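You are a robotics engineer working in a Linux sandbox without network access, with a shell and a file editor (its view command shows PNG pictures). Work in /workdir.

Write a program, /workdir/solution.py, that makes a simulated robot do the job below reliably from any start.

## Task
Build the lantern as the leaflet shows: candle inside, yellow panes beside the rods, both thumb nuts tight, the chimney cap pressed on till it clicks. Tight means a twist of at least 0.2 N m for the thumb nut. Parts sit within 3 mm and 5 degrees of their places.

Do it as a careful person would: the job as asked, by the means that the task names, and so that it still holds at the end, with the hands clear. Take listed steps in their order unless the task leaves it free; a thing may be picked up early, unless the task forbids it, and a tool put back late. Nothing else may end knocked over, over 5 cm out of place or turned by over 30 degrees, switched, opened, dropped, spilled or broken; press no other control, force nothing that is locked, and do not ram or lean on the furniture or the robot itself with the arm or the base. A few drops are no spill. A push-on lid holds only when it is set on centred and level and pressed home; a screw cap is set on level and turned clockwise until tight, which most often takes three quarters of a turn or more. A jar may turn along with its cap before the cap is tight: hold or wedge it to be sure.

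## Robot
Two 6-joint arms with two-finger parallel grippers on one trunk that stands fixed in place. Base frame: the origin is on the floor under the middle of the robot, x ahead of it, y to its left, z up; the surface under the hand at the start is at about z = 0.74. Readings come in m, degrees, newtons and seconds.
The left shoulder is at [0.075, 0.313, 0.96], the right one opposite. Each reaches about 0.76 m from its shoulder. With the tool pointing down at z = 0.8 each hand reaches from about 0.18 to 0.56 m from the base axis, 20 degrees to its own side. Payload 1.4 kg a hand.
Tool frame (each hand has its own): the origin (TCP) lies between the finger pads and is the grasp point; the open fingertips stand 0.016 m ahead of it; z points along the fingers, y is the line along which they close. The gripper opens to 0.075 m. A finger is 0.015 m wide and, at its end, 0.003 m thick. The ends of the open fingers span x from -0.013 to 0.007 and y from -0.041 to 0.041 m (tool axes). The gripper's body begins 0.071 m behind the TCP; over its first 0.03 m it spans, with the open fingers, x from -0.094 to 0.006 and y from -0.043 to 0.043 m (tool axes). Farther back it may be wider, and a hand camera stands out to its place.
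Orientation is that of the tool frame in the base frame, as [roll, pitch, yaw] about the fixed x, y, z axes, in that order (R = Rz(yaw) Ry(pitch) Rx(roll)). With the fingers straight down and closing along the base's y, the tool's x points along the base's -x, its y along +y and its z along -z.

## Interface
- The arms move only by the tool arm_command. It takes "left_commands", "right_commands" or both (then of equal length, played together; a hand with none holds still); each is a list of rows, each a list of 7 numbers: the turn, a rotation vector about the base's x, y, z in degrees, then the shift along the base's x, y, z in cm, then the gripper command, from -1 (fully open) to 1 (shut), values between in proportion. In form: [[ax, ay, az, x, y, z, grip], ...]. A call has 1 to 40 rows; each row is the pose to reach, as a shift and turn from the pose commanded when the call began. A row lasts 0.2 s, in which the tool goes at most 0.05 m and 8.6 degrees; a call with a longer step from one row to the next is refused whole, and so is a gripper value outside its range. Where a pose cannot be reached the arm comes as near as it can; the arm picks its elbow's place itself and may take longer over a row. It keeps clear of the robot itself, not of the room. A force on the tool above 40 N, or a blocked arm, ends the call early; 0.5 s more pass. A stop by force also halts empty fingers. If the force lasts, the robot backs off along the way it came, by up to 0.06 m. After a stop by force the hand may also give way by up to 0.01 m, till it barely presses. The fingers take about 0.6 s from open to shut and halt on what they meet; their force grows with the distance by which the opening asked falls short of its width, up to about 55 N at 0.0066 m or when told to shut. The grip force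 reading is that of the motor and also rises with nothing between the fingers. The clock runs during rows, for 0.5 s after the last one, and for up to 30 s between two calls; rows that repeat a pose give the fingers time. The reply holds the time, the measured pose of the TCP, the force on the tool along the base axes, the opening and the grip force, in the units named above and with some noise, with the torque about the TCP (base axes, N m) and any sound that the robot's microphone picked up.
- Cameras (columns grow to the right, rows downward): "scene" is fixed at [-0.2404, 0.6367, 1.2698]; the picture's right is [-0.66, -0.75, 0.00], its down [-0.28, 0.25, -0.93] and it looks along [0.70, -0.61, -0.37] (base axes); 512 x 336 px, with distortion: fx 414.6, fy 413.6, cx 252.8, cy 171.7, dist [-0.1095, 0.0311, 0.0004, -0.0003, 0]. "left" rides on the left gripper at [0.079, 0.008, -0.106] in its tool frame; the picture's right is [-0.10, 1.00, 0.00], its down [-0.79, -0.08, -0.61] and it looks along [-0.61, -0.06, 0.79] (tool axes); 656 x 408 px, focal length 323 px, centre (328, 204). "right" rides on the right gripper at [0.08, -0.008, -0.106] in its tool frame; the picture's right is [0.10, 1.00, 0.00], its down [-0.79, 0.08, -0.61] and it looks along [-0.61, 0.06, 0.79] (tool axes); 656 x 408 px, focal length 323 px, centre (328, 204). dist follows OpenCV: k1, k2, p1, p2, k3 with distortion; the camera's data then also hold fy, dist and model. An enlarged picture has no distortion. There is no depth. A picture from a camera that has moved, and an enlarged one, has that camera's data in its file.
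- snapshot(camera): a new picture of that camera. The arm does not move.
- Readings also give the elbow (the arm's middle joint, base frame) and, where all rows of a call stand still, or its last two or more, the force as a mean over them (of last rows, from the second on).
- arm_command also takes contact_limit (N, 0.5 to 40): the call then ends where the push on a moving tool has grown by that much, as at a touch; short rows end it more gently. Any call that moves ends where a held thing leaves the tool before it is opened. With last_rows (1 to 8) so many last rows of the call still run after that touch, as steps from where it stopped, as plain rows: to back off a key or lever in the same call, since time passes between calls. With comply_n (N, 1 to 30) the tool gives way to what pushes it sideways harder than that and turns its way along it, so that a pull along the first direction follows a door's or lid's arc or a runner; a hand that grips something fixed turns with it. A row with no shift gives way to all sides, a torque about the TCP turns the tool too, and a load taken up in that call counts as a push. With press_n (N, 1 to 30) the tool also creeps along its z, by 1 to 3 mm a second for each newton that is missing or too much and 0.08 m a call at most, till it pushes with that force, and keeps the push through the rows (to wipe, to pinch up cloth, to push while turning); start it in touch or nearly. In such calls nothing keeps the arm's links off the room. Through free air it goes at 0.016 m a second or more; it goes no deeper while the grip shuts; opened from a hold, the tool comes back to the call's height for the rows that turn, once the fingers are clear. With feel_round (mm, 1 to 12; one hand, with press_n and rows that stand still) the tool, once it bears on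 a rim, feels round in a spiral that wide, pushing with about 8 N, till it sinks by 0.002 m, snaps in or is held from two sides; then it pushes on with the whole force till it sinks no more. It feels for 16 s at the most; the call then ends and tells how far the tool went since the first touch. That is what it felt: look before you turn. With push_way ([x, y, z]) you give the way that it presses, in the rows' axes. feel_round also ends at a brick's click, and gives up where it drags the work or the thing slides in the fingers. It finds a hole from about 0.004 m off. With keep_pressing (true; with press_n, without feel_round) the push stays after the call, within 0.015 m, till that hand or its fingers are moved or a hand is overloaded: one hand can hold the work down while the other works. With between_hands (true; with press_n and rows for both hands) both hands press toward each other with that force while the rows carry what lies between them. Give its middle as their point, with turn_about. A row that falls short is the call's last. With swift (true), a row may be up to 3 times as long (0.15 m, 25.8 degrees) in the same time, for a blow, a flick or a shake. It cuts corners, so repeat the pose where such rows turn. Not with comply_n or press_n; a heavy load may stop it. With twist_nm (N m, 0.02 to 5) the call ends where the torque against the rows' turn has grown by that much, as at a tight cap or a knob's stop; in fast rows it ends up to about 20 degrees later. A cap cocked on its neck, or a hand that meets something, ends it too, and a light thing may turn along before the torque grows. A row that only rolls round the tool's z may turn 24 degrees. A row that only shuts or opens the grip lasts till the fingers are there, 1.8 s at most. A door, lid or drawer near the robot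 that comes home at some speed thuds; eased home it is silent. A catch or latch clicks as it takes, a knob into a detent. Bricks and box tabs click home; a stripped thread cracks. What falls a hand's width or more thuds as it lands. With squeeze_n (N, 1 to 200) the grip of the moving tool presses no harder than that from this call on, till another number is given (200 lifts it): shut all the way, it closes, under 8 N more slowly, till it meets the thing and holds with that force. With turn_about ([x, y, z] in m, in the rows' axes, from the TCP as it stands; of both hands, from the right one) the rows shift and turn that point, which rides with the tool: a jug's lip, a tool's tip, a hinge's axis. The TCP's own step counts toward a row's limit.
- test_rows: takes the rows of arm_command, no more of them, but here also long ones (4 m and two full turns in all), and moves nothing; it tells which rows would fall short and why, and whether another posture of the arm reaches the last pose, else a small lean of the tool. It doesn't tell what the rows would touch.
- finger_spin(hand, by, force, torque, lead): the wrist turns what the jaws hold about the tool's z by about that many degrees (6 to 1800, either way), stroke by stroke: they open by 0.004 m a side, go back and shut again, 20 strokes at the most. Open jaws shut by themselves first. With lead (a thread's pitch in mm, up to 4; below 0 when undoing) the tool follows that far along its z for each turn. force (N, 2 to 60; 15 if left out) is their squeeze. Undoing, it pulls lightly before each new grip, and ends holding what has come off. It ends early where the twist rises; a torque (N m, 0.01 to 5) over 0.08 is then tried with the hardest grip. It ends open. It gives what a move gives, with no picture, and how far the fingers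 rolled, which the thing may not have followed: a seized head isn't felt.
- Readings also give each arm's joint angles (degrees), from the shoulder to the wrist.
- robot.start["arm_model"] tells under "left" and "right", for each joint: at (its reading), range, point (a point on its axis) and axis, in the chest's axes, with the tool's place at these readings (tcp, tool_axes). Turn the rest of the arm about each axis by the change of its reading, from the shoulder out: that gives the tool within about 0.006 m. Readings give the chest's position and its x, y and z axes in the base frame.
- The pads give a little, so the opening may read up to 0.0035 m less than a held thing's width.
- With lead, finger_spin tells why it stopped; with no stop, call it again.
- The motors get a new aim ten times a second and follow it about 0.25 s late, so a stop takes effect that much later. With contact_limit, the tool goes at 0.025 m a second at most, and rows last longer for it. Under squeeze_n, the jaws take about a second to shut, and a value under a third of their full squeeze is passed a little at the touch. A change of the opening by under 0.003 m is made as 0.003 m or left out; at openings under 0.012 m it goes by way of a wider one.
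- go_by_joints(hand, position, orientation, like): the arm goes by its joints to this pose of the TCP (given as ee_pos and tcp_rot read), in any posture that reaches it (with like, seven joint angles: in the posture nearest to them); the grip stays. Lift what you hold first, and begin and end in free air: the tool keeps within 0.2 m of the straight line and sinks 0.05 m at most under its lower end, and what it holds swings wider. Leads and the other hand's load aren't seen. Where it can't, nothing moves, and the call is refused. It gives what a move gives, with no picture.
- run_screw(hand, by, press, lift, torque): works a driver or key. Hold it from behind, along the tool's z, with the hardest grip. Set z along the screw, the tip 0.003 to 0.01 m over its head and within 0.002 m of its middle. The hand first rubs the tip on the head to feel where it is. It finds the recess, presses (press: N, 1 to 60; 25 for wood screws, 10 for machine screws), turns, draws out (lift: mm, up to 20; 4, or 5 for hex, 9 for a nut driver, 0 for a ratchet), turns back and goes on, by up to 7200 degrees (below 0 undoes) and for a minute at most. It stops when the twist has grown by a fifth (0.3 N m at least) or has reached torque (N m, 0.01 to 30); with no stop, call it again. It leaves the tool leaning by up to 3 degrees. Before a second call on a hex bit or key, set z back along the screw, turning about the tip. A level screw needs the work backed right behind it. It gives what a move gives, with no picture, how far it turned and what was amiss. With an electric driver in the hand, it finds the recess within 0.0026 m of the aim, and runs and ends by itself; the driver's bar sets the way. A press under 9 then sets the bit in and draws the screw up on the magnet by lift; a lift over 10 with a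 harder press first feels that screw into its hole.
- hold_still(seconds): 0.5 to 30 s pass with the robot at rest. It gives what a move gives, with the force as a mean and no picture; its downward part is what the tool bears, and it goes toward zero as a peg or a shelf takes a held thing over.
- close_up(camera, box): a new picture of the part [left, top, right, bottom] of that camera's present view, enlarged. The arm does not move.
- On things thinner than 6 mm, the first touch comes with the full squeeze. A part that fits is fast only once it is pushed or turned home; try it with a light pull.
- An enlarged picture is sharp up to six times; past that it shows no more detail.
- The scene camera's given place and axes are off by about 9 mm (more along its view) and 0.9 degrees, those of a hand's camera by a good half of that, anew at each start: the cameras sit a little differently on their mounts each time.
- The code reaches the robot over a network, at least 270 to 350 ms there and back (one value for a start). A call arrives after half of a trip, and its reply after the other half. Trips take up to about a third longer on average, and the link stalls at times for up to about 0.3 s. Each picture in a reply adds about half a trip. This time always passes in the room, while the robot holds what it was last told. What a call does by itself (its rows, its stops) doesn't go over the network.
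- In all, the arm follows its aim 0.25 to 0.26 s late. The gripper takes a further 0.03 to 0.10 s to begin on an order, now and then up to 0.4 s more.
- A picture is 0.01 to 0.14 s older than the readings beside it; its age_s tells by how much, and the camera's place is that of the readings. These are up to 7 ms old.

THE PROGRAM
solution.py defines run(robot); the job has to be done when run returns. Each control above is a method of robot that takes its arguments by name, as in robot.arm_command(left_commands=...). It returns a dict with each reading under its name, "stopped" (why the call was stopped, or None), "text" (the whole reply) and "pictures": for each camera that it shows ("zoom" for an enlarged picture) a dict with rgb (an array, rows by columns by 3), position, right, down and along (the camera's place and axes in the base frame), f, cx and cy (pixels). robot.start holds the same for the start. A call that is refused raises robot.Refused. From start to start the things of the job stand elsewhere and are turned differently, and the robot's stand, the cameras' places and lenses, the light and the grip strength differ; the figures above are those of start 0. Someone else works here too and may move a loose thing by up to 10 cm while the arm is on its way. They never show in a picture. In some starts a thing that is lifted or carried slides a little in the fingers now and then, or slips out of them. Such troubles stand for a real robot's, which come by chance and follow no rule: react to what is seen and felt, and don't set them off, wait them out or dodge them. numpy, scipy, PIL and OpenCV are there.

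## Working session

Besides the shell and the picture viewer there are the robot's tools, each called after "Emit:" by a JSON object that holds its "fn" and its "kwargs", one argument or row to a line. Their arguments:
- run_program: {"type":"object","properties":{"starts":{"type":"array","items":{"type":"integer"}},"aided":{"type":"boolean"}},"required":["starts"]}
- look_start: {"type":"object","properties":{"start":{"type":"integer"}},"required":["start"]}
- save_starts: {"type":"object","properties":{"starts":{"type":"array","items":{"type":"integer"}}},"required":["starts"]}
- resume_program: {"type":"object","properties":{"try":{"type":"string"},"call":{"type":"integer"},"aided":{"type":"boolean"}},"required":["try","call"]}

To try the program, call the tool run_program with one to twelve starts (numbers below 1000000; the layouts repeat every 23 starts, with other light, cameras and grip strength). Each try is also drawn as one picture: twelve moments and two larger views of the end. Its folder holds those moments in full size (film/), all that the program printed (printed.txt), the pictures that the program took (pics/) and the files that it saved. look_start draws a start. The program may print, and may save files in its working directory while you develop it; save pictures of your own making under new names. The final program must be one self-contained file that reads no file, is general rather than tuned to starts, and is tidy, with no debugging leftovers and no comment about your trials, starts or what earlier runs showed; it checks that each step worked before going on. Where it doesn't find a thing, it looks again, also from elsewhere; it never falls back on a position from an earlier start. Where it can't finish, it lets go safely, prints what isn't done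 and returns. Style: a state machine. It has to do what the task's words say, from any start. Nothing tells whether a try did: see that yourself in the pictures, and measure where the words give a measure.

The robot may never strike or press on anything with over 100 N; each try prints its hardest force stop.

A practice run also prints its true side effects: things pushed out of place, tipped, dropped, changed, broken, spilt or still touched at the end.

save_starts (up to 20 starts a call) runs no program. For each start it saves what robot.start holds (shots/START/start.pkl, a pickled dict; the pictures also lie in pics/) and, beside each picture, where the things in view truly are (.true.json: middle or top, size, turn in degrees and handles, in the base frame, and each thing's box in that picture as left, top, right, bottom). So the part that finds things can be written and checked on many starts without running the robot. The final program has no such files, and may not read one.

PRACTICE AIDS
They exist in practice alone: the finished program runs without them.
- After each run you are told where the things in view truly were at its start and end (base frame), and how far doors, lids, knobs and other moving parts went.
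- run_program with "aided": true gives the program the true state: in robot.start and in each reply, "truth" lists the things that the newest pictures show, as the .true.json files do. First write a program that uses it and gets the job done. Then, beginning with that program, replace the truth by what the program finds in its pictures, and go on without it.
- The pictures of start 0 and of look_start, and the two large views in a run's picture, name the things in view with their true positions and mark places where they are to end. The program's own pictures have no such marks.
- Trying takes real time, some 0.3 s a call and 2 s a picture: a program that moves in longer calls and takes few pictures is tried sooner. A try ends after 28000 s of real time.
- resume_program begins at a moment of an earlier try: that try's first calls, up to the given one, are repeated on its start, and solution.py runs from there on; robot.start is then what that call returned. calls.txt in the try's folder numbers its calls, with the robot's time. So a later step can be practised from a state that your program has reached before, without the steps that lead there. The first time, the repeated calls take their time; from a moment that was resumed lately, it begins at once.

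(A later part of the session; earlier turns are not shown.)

```bash
cd /workdir && cat src/75_fitting* src/80_job* dev/main.py
```

```text
# ---------------------------------------------------------------- fitting parts

SPARE_SPOTS = [(0.3, -0.27), (0.3, -0.34), (0.24, -0.22), (0.3, -0.41), (0.3, 0.27), (0.3, 0.34)]

# Where the parts go on the base (x, y and z in millimetres, and yaw), how high above its place
# a part first meets the lantern, and the tilts of the tool with which it may be put there.
Fitting = namedtuple("Fitting", "places entry tilts hands")
FITTINGS = {
    "candle": Fitting([(0, 0, 24, 0)], 10 * MM, TILTS[:7], "left or right"),
    "post": Fitting([(50 * i, 50 * j, 6, 0) for i, j in QUARTERS], 18 * MM, TILTS[:7], "left"),
    "red pane": Fitting([(0, 50 * j, 24, 0) for j in SIDES], 106 * MM, TILTS[:7], "left"),
    "yellow pane": Fitting([(50 * i, 0, 24, 90) for i in SIDES], 106 * MM, TILTS[:7], "left"),
    "roof": Fitting([(0, 0, 130, 0)], 16 * MM, TILTS[:9], "right"),
    "nut": Fitting([(80.1 * i, 0, 133.4, 0) for i in SIDES], 12.6 * MM, (0,), "left or right"),
    "cap": Fitting([(0, 0, 179.6, 0)], 12.4 * MM, (0,), "left or right")}


def places_of(name):
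    return [flat_pose(x * MM, y * MM, z * MM, yaw) for x, y, z, yaw in FITTINGS[name].places]


class Fitter(Handler):
    """Puts parts into their places, while the other hand's camera watches."""

    def spare_places(self, thing):
        """Free places on the table for a part: upright ones, then those in which it lies."""
        others = self.obstacles(thing)
        for lean, (x, y) in itertools.product((0, 90), SPARE_SPOTS):
            R = turn(Z * 90) @ turn(Y * lean) if lean else np.eye(3)
            low = (thing.shape.corners @ R.T)[:, 2].min()
            T = pose((x, y, TABLE - low), R)
            if min(gap_between(thing.shape, T, o.shape, o.pose, 0.04) for o in others) > 0.039:
                yield T

    def set_aside(self, thing):
        """Set a part down where it is out of the way and easy to take."""
        for target in self.spare_places(thing):
            plan = self.plan(thing, target, self.arms)
            if plan:
                self.pick_up(thing, plan)
                self.put_down(plan.arm, plan.end)
                return
        raise Trouble(f"no way to take the {thing.kind.name}")

    def put_away(self, arm):
        """Set the held part down on a spare place, in whatever grip it is."""
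        thing = arm.held
        for T, spin in itertools.product(self.spare_places(thing), range(0, 360, 30)):
            T = turned(T, turn(Z * spin), apply(T, thing.shape.middle))
            if self.strain(arm, thing.kind, T @ inverse(thing.local), arm.opening, self.obstacles(thing)) < 9:
                return self.put_down(arm, T)
        raise Trouble(f"no room to put the {thing.kind.name} down")

    def put_down(self, arm, T):
        thing = arm.held
        tool = T @ inverse(thing.local)
        self.travel(arm, rise(tool, 18 * MM), exact=True)
        arm.move(rise(tool, -4 * MM), 4 * MM)
        thing.put(shifted(T, level(origin(thing.pose) - origin(T))))
        self.let_go(thing.kind, arm)

    def shove(self, thing, way, arms):
        """Slide a thing along a way, or along its first half; or else clear that way first."""
        in_the_way = self.sweeps(thing, way)
        if in_the_way:
            if in_the_way[0].kind.name not in FITTINGS:
                raise Trouble(f"the {in_the_way[0].kind.name} is in the way")
            return self.set_aside(in_the_way[0])
        for part in (way, way[:len(way) // 2 + 1]):
            plans = self.plan_slide(thing, part, arms)
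            if plans:
                return self.slide(thing, part, plans)
        raise Trouble(f"no way to take hold of the {thing.kind.name}")

    def holding(self, arm, place, height):
        """The tool's pose that has the held part so high over its place."""
        return rise(self.base.pose @ place, height) @ inverse(arm.held.local)

    def offset(self, thing, place):
        """Where a part is from its place."""
        return origin(thing.pose) - origin(self.base.pose @ place)

    def engaged(self, thing, place):
        """Whether a part has gone into its place, if not yet all the way."""
        offset, entry = self.offset(thing, place), FITTINGS[thing.kind.name].entry
        return length(level(offset)) < 4 * MM and offset[2] < entry - 3.5 * MM and lean_of(thing.pose) < 4

    def watching(self, arm, T):
        """A pose from which the other hand sees the held part from the side, the tool being at T."""
        thing, watcher = arm.held, self.other(arm)
        points = apply(T @ thing.local, thing.shape.skin)
        points = points[points[:, 2] < points[:, 2].min() + 30 * MM]
        handy = heading(self.base.centre - ROOTS[watcher.hand])
        azimuth = handy + np.clip(wrap(heading(T[:3, 1]) - handy, 180), -30, 30)
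        return self.vantage(watcher, [thing], points, 0.27, 36, azimuth, others=[Blocker(arm.shape, T, 15 * MM)])

    def stand_by(self, arm, place):
        """Bring the held part over its place, and the other hand to where it sees it."""
        watcher, thing = self.other(arm), arm.held
        if self.engaged(thing, place):
            return self.travel(watcher, self.watching(arm, arm.pose), ask_way=False)
        T = self.holding(arm, place, FITTINGS[thing.kind.name].entry + 14 * MM)
        view = self.watching(arm, T)
        self.travel(watcher, view)
        self.travel(arm, T)
        self.travel(watcher, view, ask_way=False)

    def observe(self, arm, thing, doubts):
        """Where both cameras show a part that is at or over the lantern; None if they don't."""
        viewers, pictures, T = (self.other(arm), arm), [], thing.pose
        points = np.vstack([apply(T, thing.shape.corners), apply(self.base.pose, BASE.corners)])
        for viewer in viewers:
            pictures.append(self.look(viewer, points, 2.5))
            self.anchor(viewer, pictures[-1])
        if min(picture.slack for picture in pictures) > 1 * MM:
            self.base.lost = True
            raise Trouble("the base is not where it was")
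        for viewer, picture in zip(viewers, pictures):
            picture.blockers = self.blockers(viewer, [thing])
        T, fits = thing.pose, []
        for doubt in doubts:
            starts = [locate(picture, thing.shape, T, doubt, 0.8).pose for picture in pictures]
            fits.append(fit_edges(pictures, thing.shape, T, doubt, starts, (6, 4, 3)))
            if fits[-1].share > 0.8:
                break
        fit = max(fits, key=lambda fit: fit.share)
        note(f"observe {thing.kind.name}", pictures, thing.shape, fit, step_between(T, fit.pose), against_truth(self, thing, fit.pose), Quiet((T, doubts)))  #DBG
        return fit.pose if fit.share > 0.62 else None

    def measure(self, arm):
        """Find how the held part truly lies in the fingers, between which it may have slid."""
        thing = arm.held
        rates = frame_rates(arm.pose, thing.pose)
        sliding = rates @ spread(vec(2, 0, 2) * MM, vec(0, 2, 0)) @ rates.T
        T = self.observe(arm, thing, [spread(1.5 * MM, 1) + sliding * much for much in (1, 16)])
        if T is None:
            raise Trouble(f"the {thing.kind.name} is not seen in the fingers")
        thing.put(T, arm)

    def poise(self, arm, place):
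        """Bring the held part to rest exactly over its place."""
        thing = arm.held
        height = FITTINGS[thing.kind.name].entry + 4.5 * MM
        short = height - self.offset(thing, place)[2]
        if short > 2 * MM:
            arm.move(rise(arm.pose, short + 3 * MM), 5 * MM)
        for _ in range(3):
            arm.settle(arm.line(self.holding(arm, place, height), 6 * MM), Arm.GENTLY)
            say("poised", self.offset(thing, place) * 1e3 - Z * height * 1e3)  #DBG
            if length(level(self.offset(thing, place))) < 0.7 * MM:
                break

    def seat(self, arm, place):
        """Lower the held part into its place, looking again after each move."""
        thing, entry = arm.held, FITTINGS[arm.held.kind.name].entry
        for _ in range(10):
            self.measure(arm)
            if not self.engaged(thing, place):
                self.poise(arm, place)
                arm.move(self.holding(arm, place, entry - 10 * MM), 2.5 * MM)
            elif self.offset(thing, place)[2] > 1.5 * MM:
                arm.move(self.holding(arm, place, -5 * MM), 6 * MM)
            else:
                return
            say("lowered", self.offset(thing, place) * 1e3, (arm.q - arm.goal).round(2).tolist())  #DBG
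        raise Trouble(f"the {thing.kind.name} does not go home")

    def set_on(self, arm, place):
        """Set the held part on the stud or spigot that it is to be fixed to."""
        entry = FITTINGS[arm.held.kind.name].entry
        for _ in range(2):
            self.measure(arm)
            self.poise(arm, place)
        arm.move(self.holding(arm, place, entry - 14 * MM), 2.5 * MM)
        say("set on", self.offset(arm.held, place) * 1e3, (arm.q - arm.goal).round(2).tolist())  #DBG
        self.measure(arm)

    def screw_down(self, arm, place):
        for _ in range(4):
            reply = self.robot.finger_spin(hand=arm.hand, by=720, force=20, torque=0.35, lead=1.0)
            arm.read(reply)
            arm.take_stock()
            say("spin", self.offset(arm.held, place) * 1e3, arm.q.round(1).tolist(), reply["stopped"], [l for l in reply["text"].splitlines() if "left_" not in l and "right_" not in l and "chest" not in l], reply[arm.hand + "_moment"])  #DBG
            self.measure(arm)
            if self.offset(arm.held, place)[2] < 0.7 * MM:
                break

    def press_home(self, arm, place):
        q = arm.q
        for force in (6, 12, 18, 24, 30, 36):
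            arm.play([q] * 3, -Z * force)
            reply = self.robot.last
            say("press", force, self.offset(arm.held, place) * 1e3, (arm.q - q).round(2).tolist(), [l for l in reply["text"].splitlines() if "left_" not in l and "right_" not in l and "chest" not in l], reply[arm.hand + "_force"])  #DBG
            if "click" in reply["text"]:
                break
        arm.play([q] * 3)

    def settled(self, thing, T, place):
        """Take a part that is seen at T as fitted, if that is its place; tells if it is."""
        thing.put(T)
        thing.fitted = self.engaged(thing, place) and length(self.offset(thing, place)) < 2.5 * MM
        if thing.fitted:
            x, y, _ = apply(inverse(self.base.pose), origin(T))
            exact = flat_pose(x, y, place[2, 3], yaw_of(T) - yaw_of(self.base.pose))
            thing.parent, thing.local = self.base, exact if thing.shape is ROOF else place
        return thing.fitted

    def release(self, arm, place):
        """Let go of a part that is home, and see that it stays there."""
        thing, home = arm.held, self.base.pose @ place
        thing.put(home)
        self.let_go(thing.kind, arm)
        T = self.observe(arm, thing, [spread(1.5 * MM, 1), spread(8 * MM, 5)])
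        thing.lost = T is None
        if T is None or not self.settled(thing, T, place):
            raise Trouble(f"the {thing.kind.name} did not stay in its place")

    def open_places(self, name):
        taken = [origin(thing.local) for thing in self.named(name) if thing.fitted]
        return [T for T in places_of(name) if all(length(origin(T) - spot) > 20 * MM for spot in taken)]

    def loose(self, name):
        return [thing for thing in self.named(name) if not thing.fitted]
# ---------------------------------------------------------------- the job

WORK_SPOT, RACK_NEAR = (0.285, -0.02), 0.455


class Job(Fitter):
    """The state machine: each state does one step and names the next."""

    def __init__(self, robot):
        super().__init__(robot)
        self.part = self.place = self.way = self.rack_home = None
        self.things.append(Thing(KINDS["base"], np.eye(4), self.calibration))
        self.surveyed, self.idle = False, 0

    def survey(self):
        """Learn how the arms and cameras truly sit, by looking at the fingers and at the base."""
        for arm in self.arms:
            self.see_fingers(arm)
        self.park(self.left)
        self.find_base()
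        for arm in (self.right, self.left):
            seen = [self.view_base(arm, *view) for view in ((0, 50), (-40, 45), (40, 55), (0, 72))]
            self.park(arm)
            if sum(seen) < 3:
                raise Trouble("the base is not seen well")
        self.surveyed, self.base.lost = True, False
        return "find"

    def find(self):
        """Look for all that has not been found yet, or has been lost."""
        if self.base.lost:
            self.find_base()
            self.base.lost = not all([self.view_base(arm, 0, 50) for arm in self.arms if not arm.held])
            return "find"
        if not self.named("rack"):
            self.stock_rack()
        if self.rack.lost:
            self.rack.put(self.find_fixture(self.left, self.rack.kind, self.frame(self.rack)[1], self.rack))
            self.rack.lost = False
        for thing in [thing for thing in self.things if thing.lost]:
            self.trace(thing)
        for name in ("roof", "board"):
            if not self.named(name):
                self.things.append(Thing(KINDS[name], self.find_fixture(self.right, KINDS[name], KINDS[name].shape)))
        missing = [name for name, fitting in FITTINGS.items() for _ in fitting.places[len(self.named(name)):]]
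        if missing:
            self.find_small(missing)
        return "insert" if self.part and self.part.parent in self.arms else "choose"

    def trace(self, thing):
        """See if a lost part is in its place on the base or back in the rack; else forget it."""
        self.things.remove(thing)
        thing.lost, name = False, thing.kind.name
        for place in self.open_places(name):
            if length(level(self.offset(thing, place))) < 25 * MM:
                T = self.seen_at(thing.kind, self.base.pose @ place)
                if T is not None:
                    self.settled(thing, T, place)
                    thing.fitted &= thing.shape not in (NUT, CAP)
                    return self.things.append(thing)
        if thing.slot is not None and self.seen_at(thing.kind, self.rack.pose @ thing.slot) is not None:
            thing.parent, thing.local = self.rack, thing.slot
            self.things.append(thing)

    def stock_rack(self):
        """Find the rack, and tell its panes apart by their colour."""
        posts = [pose(vec(x, -66, 10) * MM) for x in RACK_ROW]
        panes = [flat_pose(x * MM, 40 * MM, 10 * MM, 90) for x in RACK_ROW]
        full = Shape().add(RACK, np.eye(4))
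        for slot in posts:
            full.add(POST, slot)
        rack = Thing(KINDS["rack"], self.find_fixture(self.left, KINDS["rack"], full))
        picture = self.look(self.left)
        strip = [(x * MM, 0, z * MM) for x in range(-35, 36, 5) for z in (85, 90, 95)]
        panes.sort(key=lambda slot: picture.redness(apply(rack.pose @ slot, strip)))
        say("redness", [round(picture.redness(apply(rack.pose @ slot, strip)), 2) for slot in panes], [slot[0, 3] for slot in panes])  #DBG
        self.things.append(rack)
        for name, slot in zip(["post"] * 4 + ["yellow pane"] * 2 + ["red pane"] * 2, posts + panes):
            self.things.append(Thing(KINDS[name], slot, rack))
            self.things[-1].slot = slot

    def recover(self):
        """After trouble, let go of all but a part that is on its way to the lantern."""
        for arm in self.arms:
            if arm.busy_with:
                arm.play([arm.goal] * 2)
            thing = arm.held
            if thing and arm.grips(thing.kind):
                if thing is not self.part or self.way is None:
                    self.put_away(arm)
            elif arm.busy_with:
                if thing:
                    thing.put(thing.pose)
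                    thing.lost = True
                self.let_go(arm.busy_with, arm)
        return "find" if self.surveyed else "survey"

    def way_to_work(self):
        """Poses that take the base back toward the robot, then sideways and round to the work spot."""
        (x, y, _), yaw = origin(self.base.pose), yaw_of(self.base.pose)
        askew = wrap(90 - yaw, 180)
        change = vec(WORK_SPOT[0] - x, WORK_SPOT[1] - y, askew - np.clip(askew, -12, 12))
        count = int(np.abs(change * (1, 1, 2 * MM)).sum() / 0.035) + 2
        return [flat_pose(x + change[0] * (1 - (1 - s) ** 2), y + change[1] * s ** 2, TABLE, yaw + change[2] * s ** 2)
                for s in np.linspace(0, 1, count)]

    def draw_base(self):
        self.way = None
        self.shove(self.base, self.way_to_work(), self.arms)
        return "choose"

    def choose(self):
        """Name the next step of the leaflet."""
        if not self.named("candle")[0].fitted and not near(self.base.pose, self.way_to_work()[-1], 12 * MM, 6):
            return "draw_base"
        name = next((name for name in FITTINGS if self.open_places(name)), None)
        if name in ("roof", None) and self.rack_home is not None:
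            return "return_rack"
        if name is None:
            return "done"
        fitting = FITTINGS[name]
        arms = [arm for arm in self.arms if arm.hand in fitting.hands]
        self.part, self.place = min(itertools.product(self.loose(name), self.open_places(name)), key=lambda pair: (
            not self.engaged(*pair), pair[0].centre[0], -length(apply(self.base.pose, origin(pair[1])) - ROOTS[arms[-1].hand])))
        self.way = self.plan(self.part, self.base.pose @ self.place, arms, fitting.tilts, fitting.entry + LIFT / 2)
        if self.part.parent is self.rack and self.rack.pose[0, 3] > RACK_NEAR + 12 * MM:
            if self.way is None or len(self.loose("post")) < 2:
                return "draw_rack"
        return "fetch" if self.way else "regrip"

    def draw_rack(self):
        x, y, _ = origin(self.rack.pose)
        if self.rack_home is None:
            self.rack_home = self.rack.pose
        self.move_rack(flat_pose(RACK_NEAR, max(y, 0.21), TABLE, np.clip(yaw_of(self.rack.pose), -20, 15)))
        return "choose"

    def return_rack(self):
        self.move_rack(self.rack_home)
        if near(self.rack.pose, self.rack_home, 15 * MM, 12):
            self.rack_home = None
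        return "choose"

    def move_rack(self, T):
        self.way = None
        count = int(length(origin(T) - origin(self.rack.pose)) / 0.03) + 2
        self.shove(self.rack, [between(self.rack.pose, T, s) for s in np.linspace(0, 1, count)], [self.left])

    def regrip(self):
        self.set_aside(self.part)
        return "choose"

    def fetch(self):
        self.place = inverse(self.base.pose) @ self.way.end
        self.pick_up(self.part, self.way, 0 if self.engaged(self.part, self.place) else LIFT)
        return "insert"

    def insert(self):
        arm = self.part.parent
        self.stand_by(arm, self.place)
        if self.part.shape in (NUT, CAP):
            self.set_on(arm, self.place)
            return "tighten" if self.part.shape is NUT else "press"
        self.seat(arm, self.place)
        return "leave"

    def tighten(self):
        self.screw_down(self.part.parent, self.place)
        return "leave"

    def press(self):
        self.press_home(self.part.parent, self.place)
        return "leave"

    def leave(self):
        self.release(self.part.parent, self.place)
        self.idle = 0
        return "choose"
def against_truth(w, thing, T):
    """the fitted pose's centre relative to the base, less the true one (base axes, mm)"""
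    b = truth('lantern base'); nm = {'post': 'grooved post', 'red pane': 'red glass', 'yellow pane': 'yellow glass', 'candle': 'candle', 'roof': 'lantern roof', 'nut': 'thumb nut', 'cap': 'chimney cap'}[thing.kind.name]
    ts = truth(nm)
    if not b or not ts: return ''
    rel = apply(T, thing.shape.middle) - w.base.centre
    t = min(ts, key=lambda t: length(np.subtract(t['centre'], b[0]['centre']) - rel))
    return f"vs truth {((rel - np.subtract(t['centre'], b[0]['centre'])) * 1e3).round(1)} tilt {t.get('tilt')}"

def checkpoint(job, name, *more):
    os.makedirs('ck', exist_ok=True); job.more = more
    dump(job, f"ck/{DEV['robot'].calls}.pkl"); say('=====', name)

def run(robot):
    robot = DEV['robot'] = Wrap(robot)
    try:
        if 'ck' in CONFIG:
            job = load('/workdir/runs/' + CONFIG['ck'] + '.pkl'); robot.calls = int(CONFIG['ck'].split('/')[-1])
            for k in ('part', 'place', 'way', 'rack_home'): job.__dict__.setdefault(k, None)
            if 'do' in CONFIG: exec(open(f"/workdir/dev/{CONFIG['do']}.py").read(), globals(), globals().update(job=job, robot=robot) or globals())
            state = CONFIG.get('state', getattr(job, 'state', 'draw_base'))
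        else:
            job, state = Job(robot), 'survey'
        while state != 'done' and state != CONFIG.get('until'):
            job.state = state; checkpoint(job, state + ' ' + (job.part.kind.name if job.part and state in ('fetch', 'regrip') else ''))
            if job.part and f'{state}:{job.part.kind.name}' == CONFIG.get('until'): break
            job.idle += 1
            if job.idle > 30: break
            try: state = getattr(job, state)()
            except Trouble as e:
                say('TROUBLE', state, e); state = 'recover'; job.idle += 2
        job.state = state; checkpoint(job, state)
    except Exception:
        import traceback; say(traceback.format_exc())
    print(' ' * 2500)
```

```bash
cd /workdir && cat src/30_shapes* src/35_parts* src/50_calibration*
```

```text
# ---------------------------------------------------------------- edge models


class Shape:
    """A rigid part as a set of edges, and of convex solids that hide edges and can be hit.
    Of a smooth one only the outline shows reliably."""

    def __init__(self, smooth=False):
        self.lines, self.circles, self.cones, self.solids = [], [], [], []
        self.smooth = smooth

    def path(self, corners):
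        self.lines += list(zip(corners, corners[1:]))
        return self

    def loop(self, corners):
        return self.path([*corners, corners[0]])

    def circle(self, radius, z, centre=(0, 0)):
        self.circles.append((vec(*centre, z), radius))
        return self

    def solid(self, corners):
        planes = np.unique(ConvexHull(corners).equations.round(6), axis=0)
        self.solids.append((np.asarray(corners, float), planes))
        return self

    def stack(self, levels, centre=(0, 0)):
        """A square-cut solid through levels of (half x, half y, z)."""
        rings = np.array([rectangle(a, b, z, centre) for a, b, z in levels])
        self.loop(rings[0]).loop(rings[-1])
        for k in range(4):
            self.path(rings[:, k])
        return self.solid(np.vstack(rings))

    def lathe(self, levels, centre=(0, 0), rims=(0, -1)):
        """A round solid through levels of (radius, z)."""
        for k in rims:
            self.circle(*levels[k], centre)
        for (r0, z0), (r1, z1) in zip(levels, levels[1:]):
            self.cones.append((vec(*centre, z0), r0, vec(*centre, z1), r1))
        spokes = np.array([toward(a) for a in range(0, 360, 10 if self.smooth else 20)])
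        return self.solid(np.vstack([vec(*centre, z) + r * spokes for r, z in levels]))

    def scaled(self, factor):
        other = Shape(self.smooth)
        other.lines = [(np.multiply(a, factor), np.multiply(b, factor)) for a, b in self.lines]
        other.circles = [(c * factor, r * factor) for c, r in self.circles]
        other.cones = [tuple(v * factor for v in cone) for cone in self.cones]
        other.solids = [(c * factor, p * (1, 1, 1, factor)) for c, p in self.solids]
        return other

    def add(self, other, T):
        """Take in another shape, which stands upright at the pose T."""
        self.lines += list(apply(T, np.reshape(other.lines, (-1, 2, 3))))
        self.circles += [(apply(T, c), r) for c, r in other.circles]
        self.cones += [(apply(T, a), r0, apply(T, b), r1) for a, r0, b, r1 in other.cones]
        self.solids += [(apply(T, c), p @ inverse(T)) for c, p in other.solids]
        return self

    @cached_property
    def corners(self):
        return np.vstack([corners for corners, _ in self.solids])

    @cached_property
    def middle(self):
        return (self.corners.min(0) + self.corners.max(0)) / 2

    @cached_property
    def extent(self):
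        return self.corners.max(0) - self.middle

    @cached_property
    def radius(self):
        return np.linalg.norm(self.corners - self.middle, axis=1).max()

    @cached_property
    def skin(self):
        """Points spread over the solids' surfaces."""
        lines = [corners[[face[k - 1], face[k]]] for corners, _ in self.solids
                 for face in ConvexHull(corners).simplices for k in range(3)]
        points = np.vstack([self.corners, spread_along(lines, 8 * MM)[0]])
        return points[np.unique((points / (3 * MM)).round(), axis=0, return_index=True)[1]]

    def samples(self, eye, spacing):
        """Points on the edges as seen from the eye, and the edges' directions there."""
        points, ways = ([part] for part in spread_along(self.lines + self._outlines(eye), spacing))
        for centre, radius in self.circles:
            a = np.linspace(0, 2 * np.pi, max(10, int(2 * np.pi * radius / spacing)), False)
            points.append(centre + radius * np.column_stack([np.cos(a), np.sin(a), 0 * a]))
            ways.append(np.column_stack([-np.sin(a), np.cos(a), 0 * a]))
        return np.vstack(points), np.vstack(ways)

    def _outlines(self, eye):
        lines = []
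        for a, r0, b, r1 in self.cones:
            v = eye - a
            grazing = (r0 + (r1 - r0) * v[2] / (b[2] - a[2])) / max(math.hypot(*v[:2]), 1e-9)
            if abs(grazing) < 1:
                for side in (-1, 1):
                    spoke = toward(heading(v) + side * math.degrees(math.acos(grazing)))
                    lines.append((a + r0 * spoke, b + r1 * spoke))
        return lines

    def hides(self, eye, points, margin):
        """Which points lie behind the solids, these being grown by the margin."""
        hidden = np.zeros(len(points), bool)
        rays = points - eye
        miss = np.linalg.norm(np.cross(unit(rays), self.middle - eye), axis=1)
        near = miss < self.radius + 2 * abs(margin)
        if near.any():
            for _, planes in self.solids:
                start = planes[:, :3] @ eye + planes[:, 3] - margin
                rate = planes[:, :3] @ rays[near].T
                at = -start[:, None] / np.where(np.abs(rate) < 1e-12, 1e-12, rate)
                enter = np.where(rate < 0, at, 0).max(0)
                leave = np.where(rate >= 0, at, 1).min(0)
                hidden[near] |= enter < np.minimum(leave, 1)
        return hidden

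    def distance(self, points):
        """About how far each point lies outside the solids."""
        return np.min([(planes[:, :3] @ points.T + planes[:, 3:]).max(0)
                       for _, planes in self.solids], axis=0)


def spread_along(lines, spacing):
    """Evenly spaced points on straight lines, and the lines' directions there."""
    lines = np.array(lines, float).reshape(-1, 2, 3)
    spans = lines[:, 1] - lines[:, 0]
    counts = (np.linalg.norm(spans, axis=1) / spacing).astype(int) + 1
    line = np.repeat(np.arange(len(lines)), counts)
    share = (np.arange(len(line)) - (np.cumsum(counts) - counts)[line] + 0.5) / counts[line]
    return lines[line, 0] + share[:, None] * spans[line], unit(spans)[line]


def gap_between(a, A, b, B, limit):
    """The gap between shape a at pose A and shape b at pose B, as far as it is under the limit."""
    gap = limit
    if length(apply(A, a.middle) - apply(B, b.middle)) < a.radius + b.radius + limit:
        for one, other, T in ((a, b, inverse(B) @ A), (b, a, inverse(A) @ B)):
            points = apply(T, one.skin)
            points = points[(np.abs(points - other.middle) < other.extent + limit).all(1)]
            if len(points):
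                gap = min(gap, other.distance(points).min())
    return gap


def rectangle(a, b, z, centre=(0, 0)):
    return vec(*centre, z) + np.array([(a, b, 0), (-a, b, 0), (-a, -b, 0), (a, -b, 0)])
# ---------------------------------------------------------------- the parts
# Each part's frame has its origin in the middle of its underside, with z up.
# The shapes are drawn in millimetres.

TABLE = 0.74
SIDES = (-1, 1)
QUARTERS = list(itertools.product(SIDES, SIDES))
RACK_ROW = (-69, -23, 23, 69)


def make_base():
    shape = Shape().stack([(94, 67, 0), (94, 67, 5)]).stack([(92, 65, 5), (92, 65, 24)])
    for i, j in QUARTERS:
        shape.loop(rectangle(7.4, 7.4, 24, (50 * i, 50 * j)))
    for i in SIDES:
        shape.lathe([(6.5, 24), (6.5, 130)], (80.1 * i, 0))
        shape.lathe([(3, 130), (3, 146)], (80.1 * i, 0), rims=(-1,))
    return shape.lathe([(23, 24), (23, 34)]).circle(19.5, 34).scaled(MM)


def make_post():
    def bar(half, taper, centre):
        tip = half - taper
        shape.stack([(tip, tip, 0), (half, half, 5), (half, half, 119), (tip, tip, 124)], centre)
    shape = Shape()
    bar(3, 0.95, (0, 0))
    for i, j in QUARTERS:
        bar(2.57, 1.08, (4.43 * i, 4.43 * j))
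    return shape.scaled(MM)


def make_pane():
    shape = Shape()
    half = (45, 0), (46.5, 2), (46.5, 103), (45, 105)
    rim = [*half, *((-x, z) for x, z in half[::-1])]
    for side in SIDES:
        shape.loop([vec(x, 1.5 * side, z) for x, z in rim])
    return shape.solid([a for a, _ in shape.lines]).scaled(MM)


def make_roof():
    shape = Shape().stack([(94, 67, 0), (94, 67, 3.4)]).stack([(48, 56.2, 3.4), (17, 17, 27.5)])
    shape.lathe([(15, 27.5), (15, 49.6)])
    shape.lathe([(11.3, 49.6), (11.3, 59), (10.3, 62)], rims=(0, 2))
    return shape.circle(4, 3.4, (80, 0)).circle(4, 3.4, (-80, 0)).scaled(MM)


def make_rack():
    shape = Shape().stack([(95, 95, 0), (95, 95, 10)])
    shape.stack([(88, 15.8, 10), (88, 15.8, 34)], (0, -66))
    for x in RACK_ROW:
        shape.loop(rectangle(8, 8, 34, (x, -66)))
        shape.stack([(7.5, 45, 10), (7.5, 45, 30)], (x, 40))
    return shape.scaled(MM)


@lru_cache(maxsize=None)
def make_hand(half, camera=False):
    """The gripper in its tool frame, for half its opening; its edges are those its camera sees."""
    shape = Shape()
    for side in SIDES:
        tip, knuckle, root, outer, heel = (
            [vec(x, side * (y + half), z) for x, y, z in corners] for corners in (
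                [(-7.7, -0.2, 14.8), (6, 0, 16), (6, 2.8, 16), (-7.7, 2.7, 14.8)],
                [(6.1, 0.3, -11.4), (6.2, 7.6, -11.4), (-28.5, 1, -11.4), (-28.5, 6, -11.4)],
                [(8.2, 20, -63.1), (8.2, 4, -63.1), (-66, 2, -55), (-70, 22, -63)],
                [(6.2, 25.2, -53.2)],
                [(-44.7, 1.3, -30.6)]))
        shape.path(heel + tip[:3] + knuckle[1:2] + outer).path(root[:2])
        shape.solid(tip + knuckle).solid(knuckle + outer + root)
    shape.solid(np.vstack([rectangle(51, max(43, half + 25), z, (-44, 0)) for z in (-65, -101)]))
    shape.solid(np.vstack([rectangle(34, 34, z, (-44, 0)) for z in (-101, -250)]))
    if camera:
        lens = pose((80, 0, -106), turn(-Y * 37.5))
        shape.solid(apply(lens, np.vstack([rectangle(22, 30, z) for z in (3, -28)])))
        shape.solid(np.vstack([rectangle(50, 12, z, (40, 0)) for z in (-122, -140)]))
    return shape.scaled(MM)


def hand_shape(opening, camera=False):
    return make_hand(round(opening / MM * 2) / 4, camera)


BASE, POST, PANE, ROOF, RACK = make_base(), make_post(), make_pane(), make_roof(), make_rack()
CANDLE = Shape().lathe([(17.5, 0), (19, 1.6), (19, 58.5), (18.4, 59.8)]).scaled(MM)
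NUT = Shape().lathe([(12.8, 5), (12.8, 15.1)]).lathe([(7, 0), (7, 5)], rims=(0,))
NUT = NUT.circle(3.3, 15.1).scaled(MM)
CAP = Shape(smooth=True).lathe([(17, 0), (17, 12.6), (10.6, 21.6), (1, 24)], rims=(0, 1, 2)).scaled(MM)
BOARD = Shape().stack([(110, 110, 0), (110, 110, 10)]).scaled(MM)
PLATFORM = Shape().stack([(135, 500, 740), (135, 500, 885)]).scaled(MM)

# How a thing looks and how it is held. spin: the turn that leaves it as it was, 0 if it is round;
# leans: the angles at which it may come to rest; weight and squeeze in newtons; hold: the point by
# which it is gripped; sides: the turn between the ways to grip it there; width: its thickness
# there; depth: how far along the fingers that point comes to lie (these in millimetres).
Kind = namedtuple("Kind", "name shape colours spin leans weight squeeze hold sides width depth")
KINDS = {row[0]: Kind(*row) for row in (
    ("base", BASE, ("green",), 180, (0,), 13, 200, (80.1, 0, 84), 15, 13, -3),
    ("rack", RACK, ("wood", "brass", "red"), 360, (0,), 5, 200, (-70, -66, 25), 180, 32, 7),
    ("board", BOARD, ("wood",), 90, (0,), 0, None, None, None, None, None),
    ("candle", CANDLE, ("white", "grey"), 0, (0, 70, 90), 0.6, 25, (0, 0, 40), 15, 38, 6),
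    ("post", POST, ("brass",), 90, (0, 90), 1.4, 200, (0, 0, 110), 90, 14, 5),
    ("red pane", PANE, ("red",), 180, (0,), 0.7, 25, (0, 0, 88), 180, 3, 5),
    ("yellow pane", PANE, ("brass",), 180, (0,), 0.7, 25, (0, 0, 88), 180, 3, 5),
    ("roof", ROOF, ("green",), 180, (0,), 1.7, 200, (0, 0, 41), 10, 30, 8),
    ("nut", NUT, ("brass",), 0, (0, 22, 52, 90, 180), 0.4, 30, (0, 0, 10), 15, 25, 10),
    ("cap", CAP, ("brass",), 0, (0, 20, 35, 90, 180), 0.5, 30, (0, 0, 8), 15, 34, 11))}
# ---------------------------------------------------------------- self-calibration


class Calibration:
    """A Kalman filter that learns from pictures of the fingers and of the lantern's base
    where each tool and camera truly is for given readings, and where the base stands."""

    OFFSET, FLEX, LOCAL, ROOT, MOUNT = (np.arange(6) + 6 * k for k in range(5))
    FIRST, PLACE = {"left": 0, "right": 30}, np.arange(60, 63)
    MEAN = np.r_[np.zeros(6), 0, 1.2, -1, 8, 13, 3, np.zeros(10), -1.1, np.zeros(7)]
    LOCAL_DOUBT = vec(0.06, 0.1, 0.1, 0.15, 0.15, 0.15)
    DOUBT = np.r_[0.15, 0.8, 0.8, 2.5, 2, 2, 0.1, 1, 2, 4, 3, 6, LOCAL_DOUBT,
                  12 * MM, 2 * MM, 3 * MM, 0.1, 0.4, 0.3, 4 * MM, 3 * MM, 5 * MM, 0.35, 0.35, 0.35]
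    BACKLASH = vec(0.12, 0.04, 0.04, 0.05, 0.05, 0.05)
    HAND_CENTRE = vec(-0.04, 0, -0.12)

    def __init__(self, given_mounts):
        self.given_mounts = given_mounts
        self.x = np.r_[self.MEAN, self.MEAN, 0, 0, 0]
        self.cov = np.diag(np.r_[self.DOUBT, self.DOUBT, 0, 0, 0] ** 2)
        self.last_seen = {hand: np.zeros(6) for hand in ROOTS}

    def part(self, hand, which):
        return self.x[self.FIRST[hand] + which]

    def nearness(self, hand, q):
        """How much of the error seen in the last picture is still there in this posture."""
        return math.exp(-np.abs(q - self.last_seen[hand]).max() / 40)

    def levers(self, hand, q):
        return joint_torques(hand, q, -Z, self.HAND_CENTRE)

    def true_joints(self, hand, q):
        return (q + self.part(hand, self.OFFSET) + self.part(hand, self.FLEX) * self.levers(hand, q)
                + self.part(hand, self.LOCAL) * self.nearness(hand, q))

    def root_error(self, hand):
        return nudged(pose(ROOTS[hand]), self.part(hand, self.ROOT)) @ pose(-ROOTS[hand])

    def tool(self, hand, q):
        return self.root_error(hand) @ forward(hand, self.true_joints(hand, q))

    def joints(self, hand, T):
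        """The readings at which the tool truly has the pose T."""
        wanted = q = backward(hand, inverse(self.root_error(hand)) @ T)
        for _ in range(2):
            q = wanted - (self.true_joints(hand, q) - q)
        return q

    def mount(self, hand):
        return nudged(self.given_mounts[hand], self.part(hand, self.MOUNT))

    def camera(self, hand, q):
        return self.tool(hand, q) @ self.mount(hand)

    @property
    def pose(self):
        """Where the base stands."""
        x, y, yaw = self.x[self.PLACE]
        return flat_pose(x, y, TABLE, yaw)

    def place_base(self, T, shift=0.03, angle=10.0):
        """Start afresh with the base somewhere near T."""
        self.x[self.PLACE] = T[0, 3], T[1, 3], yaw_of(T)
        self.cov[self.PLACE], self.cov[:, self.PLACE] = 0, 0
        self.cov[self.PLACE, self.PLACE] = np.square([shift, shift, angle])

    def learn(self, model, noise):
        """An iterated update; model gives the residual and its rates for the present state."""
        start = self.x.copy()
        for _ in range(3):
            residual, H = model()
            gain = self.cov @ H.T @ np.linalg.inv(H @ self.cov @ H.T + noise)
            self.x = start + gain @ (residual + H @ (self.x - start))
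        rest = np.eye(len(start)) - gain @ H
        self.cov = rest @ self.cov @ rest.T + gain @ noise @ gain.T

    def see_fingers(self, hand, seen, info):
        """seen is the tool's pose in its camera's frame."""
        def model():
            mount, H = self.mount(hand), np.zeros((6, len(self.x)))
            H[:, self.FIRST[hand] + self.MOUNT] = -frame_rates(mount, np.eye(4))
            return step_between(inverse(mount), seen), H
        self.learn(model, covariance(info) + spread(0.2 * MM, 0.2))

    def rates(self, hand, q, T):
        """How the pose at which a camera sees T, taken to ride on the base, changes with the
        state; and the covariance that backlash adds."""
        first, H = self.FIRST[hand], np.zeros((6, len(self.x)))
        _, points, axes = chain(hand, self.true_joints(hand, q))
        joints = -turn_rates(points, axes, T)
        H[:, first + self.OFFSET] = joints
        H[:, first + self.FLEX] = joints * self.levers(hand, q)
        H[:, first + self.LOCAL] = joints * self.nearness(hand, q)
        H[:, first + self.ROOT] = -frame_rates(pose(ROOTS[hand]), T)
        H[:, first + self.MOUNT] = -frame_rates(self.camera(hand, q), T)
        H[:, self.PLACE] = frame_rates(pose(origin(self.pose)), T)[:, [0, 1, 5]]
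        return H, joints * self.BACKLASH ** 2 @ joints.T

    def doubt(self, hand, q, T):
        """The covariance of the pose at which a camera will see T."""
        H, backlash = self.rates(hand, q, T)
        return 2 * (H @ self.cov @ H.T + backlash) + spread(1 * MM, 0.25)

    def see_base(self, hand, q, seen, info):
        """seen is the base's pose in the camera's frame."""
        def model():
            residual = step_between(self.pose, self.camera(hand, q) @ seen)
            return residual, self.rates(hand, q, self.pose)[0]
        local, kept = self.FIRST[hand] + self.LOCAL, self.nearness(hand, q)
        self.x[local] *= kept
        self.cov[local] *= kept
        self.cov[:, local] *= kept
        self.cov[local, local] += (1 - kept ** 2) * self.LOCAL_DOUBT ** 2
        self.cov[self.PLACE, self.PLACE] += np.square([0.1 * MM, 0.1 * MM, 0.05])
        self.last_seen[hand] = q
        H, backlash = self.rates(hand, q, self.pose)
        noise = covariance(info) + backlash + spread(0.25 * MM, 0.06)
        residual = model()[0]
        surprise = residual @ np.linalg.solve(H @ self.cov @ H.T + noise, residual)
        self.learn(model, noise * max(1, surprise / 12) ** 2)
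        return surprise  #DBG


def covariance(info):
    return np.linalg.inv(info + np.linalg.inv(spread(0.05, 20)))


def turn_rates(points, axes, T):
    """The step of T for one degree about each of the axes, which pass through the points."""
    shifts = np.radians(np.cross(axes, origin(T) - points))
    return np.hstack([shifts @ T[:3, :3], axes @ T[:3, :3]]).T


def frame_rates(frame, T):
    """The step of T when it rides on a frame that makes a unit step."""
    axes = frame[:3, :3].T
    shifts = np.vstack([(axes @ T[:3, :3]).T, np.zeros((3, 3))])
    return np.hstack([shifts, turn_rates(np.tile(origin(frame), (3, 1)), axes, T)])
```

```bash
cd /workdir && cat src/40_vision*; cat dev/build.py; cat t s r
```

```text
# ---------------------------------------------------------------- pictures

LINEAR = ((np.arange(256) / 255) ** 2.2).astype(np.float32)
EDGE_FLOOR = 0.025
DIRECTIONS = 8
PAD = 64

Blocker = namedtuple("Blocker", "shape pose margin")
Fit = namedtuple("Fit", "pose info share count")


class Picture:
    """A picture of a hand camera; place is the camera's pose and slack how far that may be off."""

    def __init__(self, data, place, slack=1.5 * MM):
        self.rgb = np.ascontiguousarray(np.asarray(data["rgb"])[:, :, :3])
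        self.f = float(data["f"])
        self.centre = vec(data["cx"] - 0.5, data["cy"] - 0.5)
        self.size = vec(*self.rgb.shape[1::-1])
        self.place, self.slack, self.blockers = place, slack, []
        self.clear = np.ones(self.rgb.shape[:2], np.uint8)
        self.fields = {}
        r, g, b = cv2.split(cv2.GaussianBlur(cv2.LUT(self.rgb, LINEAR), (0, 0), 0.8))
        self.tones = cv2.merge([(r + g + b) / 3, 1.2 * (r - g), 0.7 * ((r + g) / 2 - b)])
        self.brightness = cv2.GaussianBlur(self.tones[:, :, 0], (0, 0), 1.0) + 0.02

    @property
    def eye(self):
        return self.place[:3, 3]

    def local(self, points):
        return (np.asarray(points, float) - self.eye) @ self.place[:3, :3]

    def pixels(self, points):
        seen = self.local(points)
        return seen[..., :2] / np.maximum(seen[..., 2:], 1e-3) * self.f + self.centre

    def rays(self, pixels):
        flat = (np.asarray(pixels, float) - self.centre) / self.f
        return np.concatenate([flat, np.ones_like(flat[..., :1])], axis=-1) @ self.place[:3, :3].T

    def at_height(self, pixels, z):
        rays = self.rays(pixels)
        return self.eye + rays * (z - self.eye[2]) / np.minimum(rays[..., 2:], -1e-3)

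    def outline(self, shape, T):
        """The pixels that a shape covers."""
        mask = np.zeros_like(self.clear)
        for corners, _ in shape.solids:
            pixels = self.pixels(apply(T, corners)).clip(-2e4, 2e4)
            cv2.fillConvexPoly(mask, cv2.convexHull(pixels.round().astype(np.int32)), 1)
        return mask

    def mask_out(self, shape, T, margin):
        gap = cv2.distanceTransform(1 - self.outline(shape, T), cv2.DIST_L2, 3)
        self.clear[gap < margin] = 0

    def shows(self, pixels):
        inside = ((pixels > 3) & (pixels < self.size - 4)).all(-1)
        u, v = np.where(inside[:, None], pixels, 0).round().astype(int).T
        return inside & (self.clear[v, u] > 0)

    def edges_near(self, pixels, normals, reach, keep=3):
        """Offsets and strengths of the strongest edges along each normal."""
        pitch = max(0.5, reach / 24)
        offsets = np.arange(-reach - pitch, reach + 1.5 * pitch, pitch)
        along = normals[:, None, ::-1] * (1, -1)
        line = pixels[:, None] + normals[:, None] * offsets[:, None]
        profile = sum(sample(self.tones, line + k * along) for k in (-1.5, 0, 1.5)) / 3
        change = np.linalg.norm(np.gradient(profile, pitch, axis=1), axis=2)
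        before, here, after = change[:, :-2], change[:, 1:-1], change[:, 2:]
        strength = here / sample(self.brightness, line[:, 1:-1])
        peak = (here > before) & (here >= after) & (strength > EDGE_FLOOR)
        peak &= strength > 0.2 * strength.max(1, keepdims=True)
        bend = np.minimum(before - 2 * here + after, -1e-9)
        place = offsets[1:-1] + 0.5 * pitch * (before - after) / bend
        best = np.argsort(-strength * peak, axis=1)[:, :keep]
        return (np.take_along_axis(np.where(peak, place, 1e6), best, 1),
                np.take_along_axis(strength, best, 1))

    @cached_property
    def colours(self):
        """A mask for each material's colour."""
        r, g, b = cv2.split(np.log(cv2.GaussianBlur(self.rgb, (0, 0), 0.8).astype(np.float32) + 6))
        red, yellow = r - g + 0.03, g - b - 0.02
        brass = (yellow - np.maximum(red, 0) > 0.25) & (red > -0.2)
        grey = (np.abs(red - 0.02) < 0.17) & (np.abs(yellow - 0.05) < 0.17)
        weight = (grey & (self.clear > 0)).astype(np.float32)
        window = (int(self.f / 4),) * 2
        table = cv2.blur(g * weight, window) / (cv2.blur(weight, window) + 1e-6)
        return {"green": (red < -0.17) & (yellow > 0.03),
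                "brass": brass,
                "wood": (red > 0.14) & (yellow > 0.12) & ~brass & (red - yellow < 0.2),
                "red": (red > 0.4) & (red - yellow > 0.3),
                "grey": grey,
                "white": grey & (g > table + 0.14)}

    def redness(self, points):
        colours = sample(self.rgb, self.pixels(points)[None])[0] + 6.0
        return float(np.median(np.log(colours[:, 0] / colours[:, 1])))

    def unclaimed(self):
        """The pixels that neither the fingers nor any known thing may cover."""
        claimed = sum((self.outline(other.shape, other.pose) for other in self.blockers), 1 - self.clear)
        return cv2.dilate(claimed, np.ones((9, 9), np.uint8)) == 0

    def coloured(self, shape, T, colours, within):
        """The share of a shape's pixels within a mask that have one of the colours."""
        inside = (self.outline(shape, T) > 0) & within
        fitting = np.any([self.colours[colour][inside] for colour in colours], axis=0)
        return fitting.sum() / (inside.sum() + 10)

    @cached_property
    def edges(self):
        """Strength (0 to 1) and direction of the edge at each pixel."""
        gx = cv2.Sobel(self.tones, cv2.CV_32F, 1, 0, scale=1 / 8)
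        gy = cv2.Sobel(self.tones, cv2.CV_32F, 0, 1, scale=1 / 8)
        xx, yy, xy = (np.einsum("ijk,ijk->ij", a, b) for a, b in ((gx, gx), (gy, gy), (gx, gy)))
        strength = np.sqrt(xx + yy) / self.brightness
        strength = np.clip((strength - EDGE_FLOOR) / (3 * EDGE_FLOOR), 0, 1) * self.clear
        return strength, np.arctan2(2 * xy, xx - yy)

    def field(self, scale):
        """For each direction a shrunken map that is high on its edges and zero on average."""
        if scale not in self.fields:
            strength, doubled = self.edges
            maps = []
            for k in range(DIRECTIONS):
                m = strength * np.clip(3 * np.cos(doubled - 2 * np.pi * k / DIRECTIONS) - 1.6, 0, 1)
                if scale > 1:
                    m = cv2.dilate(m, np.ones((scale, scale), np.uint8))
                    m = cv2.resize(m, None, fx=1 / scale, fy=1 / scale, interpolation=cv2.INTER_AREA)
                m = cv2.GaussianBlur(m, (0, 0), 0.7) - 0.7 * cv2.blur(m, (11, 11))
                maps.append(np.pad(m, 2 * PAD))
            self.fields[scale] = np.array(maps, np.float32)
        return self.fields[scale]


def sample(image, pixels):
    return cv2.remap(image, pixels.astype(np.float32), None, cv2.INTER_LINEAR,
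                     borderMode=cv2.BORDER_REPLICATE)


def hidden(eye, points, blockers):
    """Which of the points something hides."""
    covered = np.zeros(len(points), bool)
    for other in blockers:
        back = inverse(other.pose)
        covered |= other.shape.hides(apply(back, eye), apply(back, points), other.margin)
    return covered


def facing_edges(picture, shape, T, spacing=6.0):
    """Points and directions (in the shape's frame) of the edges that nothing hides."""
    eye = apply(inverse(T), picture.eye)
    points, ways = shape.samples(eye, spacing * length(shape.middle - eye) / picture.f)
    beyond = 2 * points - eye if shape.smooth else points
    keep = ~shape.hides(eye, beyond, -0.12 * MM) & (picture.local(apply(T, points))[:, 2] > 0.02)
    keep &= np.abs((ways * unit(points - eye)).sum(1)) < 0.985
    points, ways = points[keep], ways[keep]
    keep = ~hidden(picture.eye, apply(T, points), picture.blockers)
    return points[keep], ways[keep]


def edge_pixels(picture, T, points, ways):
    pixels = picture.pixels(apply(T, points))
    along = unit(picture.pixels(apply(T, points + 1e-4 * ways)) - pixels + 1e-12)
    return pixels, along[:, ::-1] * (1, -1)


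def search(picture, shape, guesses, reach, scale=2, keep_height=True):
    """Slide each guessed pose over the picture by up to reach pixels; gives (score, pose) each."""
    span = int(np.clip(reach / scale, 1, PAD))
    windows = sliding_window_view(picture.field(scale), (2 * span + 1,) * 2, axis=(1, 2))
    found = []
    for T in guesses:
        points, ways = facing_edges(picture, shape, T, spacing=3.0 * scale)
        pixels, normals = edge_pixels(picture, T, points, ways)
        near = ((pixels > -span * scale) & (pixels < picture.size + (span - 2) * scale)).all(1)
        if near.sum() < 8:
            found.append((0.0, T))
            continue
        u, v = ((pixels[near] + 0.5) / scale + 2 * PAD - span).astype(int).T
        k = np.round(np.arctan2(*normals[near].T[::-1]) / np.pi * DIRECTIONS).astype(int)
        scores = windows[k % DIRECTIONS, v, u].sum(0) / len(points)
        row, column = np.unravel_index(scores.argmax(), scores.shape)
        middle = apply(T, shape.middle)
        pixel = picture.pixels(middle) + (vec(column, row) - span) * scale
        if keep_height:
            moved = shifted(T, picture.at_height(pixel, middle[2]) - middle)
        else:
            moved = turned(T, swing(middle - picture.eye, picture.rays(pixel)), picture.eye)
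        found.append((float(scores.max()), moved))
    return found


def best_first(found):
    return sorted(found, key=lambda entry: -entry[0])


class EdgeMatch:
    """A shape's edge points paired with the edges that one picture shows near them."""

    def __init__(self, picture, shape, T, reach):
        points, ways = facing_edges(picture, shape, T)
        pixels, normals = edge_pixels(picture, T, points, ways)
        shown = picture.shows(pixels)
        self.picture, self.points, self.normals = picture, points[shown], normals[shown]
        self.targets = self.strengths = np.zeros((0, 1))
        if shown.any():
            offsets, self.strengths = picture.edges_near(pixels[shown], self.normals, reach)
            self.targets = (pixels * normals).sum(1)[shown, None] + offsets

    def misses(self, T):
        """For each point the distance to the nearest edge, and how clear that edge is."""
        here = (self.picture.pixels(apply(T, self.points)) * self.normals).sum(1)
        gaps = self.targets - here[:, None]
        nearest = np.arange(len(gaps)), np.abs(gaps).argmin(1)
        return gaps[nearest], np.minimum(self.strengths[nearest] / (3 * EDGE_FLOOR), 1)

    def hits(self, T):
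        misses, clarity = self.misses(T)
        return clarity * np.clip(2 - np.abs(misses), 0, 1)

    def rates(self, T):
        """Pixels that each point moves along its normal for a unit step of the pose."""
        seen = self.picture.local(apply(T, self.points))
        inward = -(self.normals * seen[:, :2]).sum(1) / seen[:, 2]
        push = np.column_stack([self.normals, inward]) * self.picture.f / seen[:, 2:]
        push = push @ self.picture.place[:3, :3].T @ T[:3, :3]
        return np.hstack([push, np.radians(np.cross(self.points, push))])

    def equations(self, T, width):
        rates, (misses, clarity) = self.rates(T), self.misses(T)
        weights = clarity / (1 + (misses / width) ** 2) ** 2 / max(width, 1.5) ** 2
        return rates.T @ (rates * weights[:, None]), rates.T @ (weights * misses)


def firmness(picture, shape, T):
    """How firmly a picture binds a pose, given its camera's slack and the doubt in its depth."""
    sight = apply(inverse(T), picture.eye) - shape.middle
    doubt = spread(picture.slack, 0.1 + 100 * picture.slack)
    doubt[:3, :3] += np.outer(sight, sight) * (0.12 * MM / shape.radius) ** 2
    return np.linalg.inv(doubt)


def fit_edges(pictures, shape, T, doubt, starts=None, reaches=(10, 5, 3)):
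    """Refine the pose T, whose covariance is doubt, so that the shape's edges meet those in the
    pictures; starts may tell for each picture about where it shows the shape."""
    prior, stiffness = T, np.linalg.inv(doubt)
    firm = [firmness(picture, shape, T) for picture in pictures]
    slips = [step_between(T, start) for start in starts or [T] * len(pictures)]
    for reach in reaches:
        matches = [EdgeMatch(picture, shape, nudged(T, slip), reach)
                   for picture, slip in zip(pictures, slips)]
        for width in np.geomspace(reach * 0.7, max(0.7, reach * 0.2), 5):
            info, pull, parts = np.zeros((6, 6)), stiffness @ step_between(T, prior), []
            for match, slip, C in zip(matches, slips, firm):
                H, b = match.equations(nudged(T, slip), width)
                give, b = np.linalg.inv(H + C), b + H @ slip
                info, pull = info + C @ give @ H, pull + C @ give @ b
                parts.append((give @ b, give @ H))
            step = np.linalg.solve(info + stiffness, pull)
            T, slips = nudged(T, step), [a - B @ step for a, B in parts]
    hits = np.concatenate([m.hits(nudged(T, slip)) for m, slip in zip(matches, slips)])
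    return Fit(T, info, float(hits.sum() / max(len(hits), 1)), len(hits))


def locate(picture, shape, T, doubt, enough=0.88, rounds=3):
    """The best fit of a shape near the pose T, starting from many poses within the doubt."""
    best = fit_edges([picture], shape, T, doubt, reaches=(10, 6, 4, 3))
    steps = np.random.default_rng(0).standard_normal((rounds, 24, 6)) @ np.linalg.cholesky(doubt).T
    middle = apply(T, shape.middle)
    scatter = picture.pixels([apply(nudged(T, step), shape.middle) for step in steps[0]])
    reach = np.clip(3.2 * (scatter - picture.pixels(middle)).std(0).max(), 8, 150)
    scale = int(np.clip(shape.radius * picture.f / length(middle - picture.eye) / 40, 1, 4))
    for number, batch in enumerate(steps):
        if best.share > enough:
            break
        centre = best.pose if number % 2 else T
        guesses = [nudged(centre, step * (0.5 if number % 2 else 1.3)) for step in batch]
        aim = apply(centre, shape.middle) - picture.eye
        guesses = [turned(G, swing(apply(G, shape.middle) - picture.eye, aim), picture.eye)
                   for G in [centre, *guesses]]
        for _, start in best_first(search(picture, shape, guesses, reach, scale, False))[:3]:
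            fit = fit_edges([picture], shape, T, doubt, [start], (3 * scale + 2, 2 * scale + 2, 4, 3))
            best = max(best, fit, key=lambda f: merit(f, T, doubt))
    return best


def merit(fit, T, doubt):
    """A fit's share, less a little if it is far from what was expected or rests on few edges."""
    step = step_between(T, fit.pose)
    return fit.share - 0.002 * step @ np.linalg.solve(doubt, step) - 3 / (fit.count + 3)
"""build.py [final] [key=value ...]: writes /workdir/solution.py"""
import glob,sys,json,re
src=''
for f in sorted(glob.glob('/workdir/src/*.py')): src+=('\n\n' if src else '')+open(f).read().rstrip('\n')+'\n'
args=dict(a.split('=',1) if '=' in a else (a,1) for a in sys.argv[1:])
if 'final' in args:
    src=''.join(l for l in src.splitlines(True) if '#DBG' not in l)
else:
    src+=open('/workdir/dev/tail.py').read().replace("json.load(open('/workdir/dev/config.json'))",repr(args))
    src+='\n'+open('/workdir/dev/'+args.get('main','main')+'.py').read()
compile(src,'solution.py','exec'); open('/workdir/solution.py','w').write(src); print(len(src.splitlines()),'lines')
#!/bin/bash
# t [n] [run]: tail of the newest trace
d=${2:-$(ls -d /workdir/runs/* | tail -1)}; echo $d; tail -n ${1:-60} $d/trace.txt | grep -v '^    \|^  File' | cut -c1-${W:-260}
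#!/bin/bash
# s RUN [from-pattern]: short trace without the good anchors, grasps and slides
for d in /workdir/runs/$1*; do echo "## $d"; awk -v p="${2:-.}" '$0~p{f=1} f' $d/trace.txt | grep -v '^    \|^  File\|anchor share 0.[89]\|anchor share 1\| slide \|at grasp\|===== \(choose\|leave\|insert\)' | sed -E 's/ +/ /g; s/\[ /[/g; s/([0-9]\.[0-9]{2})[0-9]+/\1/g' | cut -c1-${W:-200}; done
#!/bin/bash
# r [n] hand [run]: tail of the newest replies, one hand
d=${3:-$(ls -d /workdir/runs/* | tail -1)}; h=${2:-left}; o=right; [ $h = right ] && o=left
grep -v 'snapshot\|close_up' $d/replies.txt | tail -n ${1:-6} | sed -E "s/\| ${o}_[^|]*//g; s/${h}_//g; s/\| tcp_rot[^|]*//" | cut -c1-${W:-420}
```

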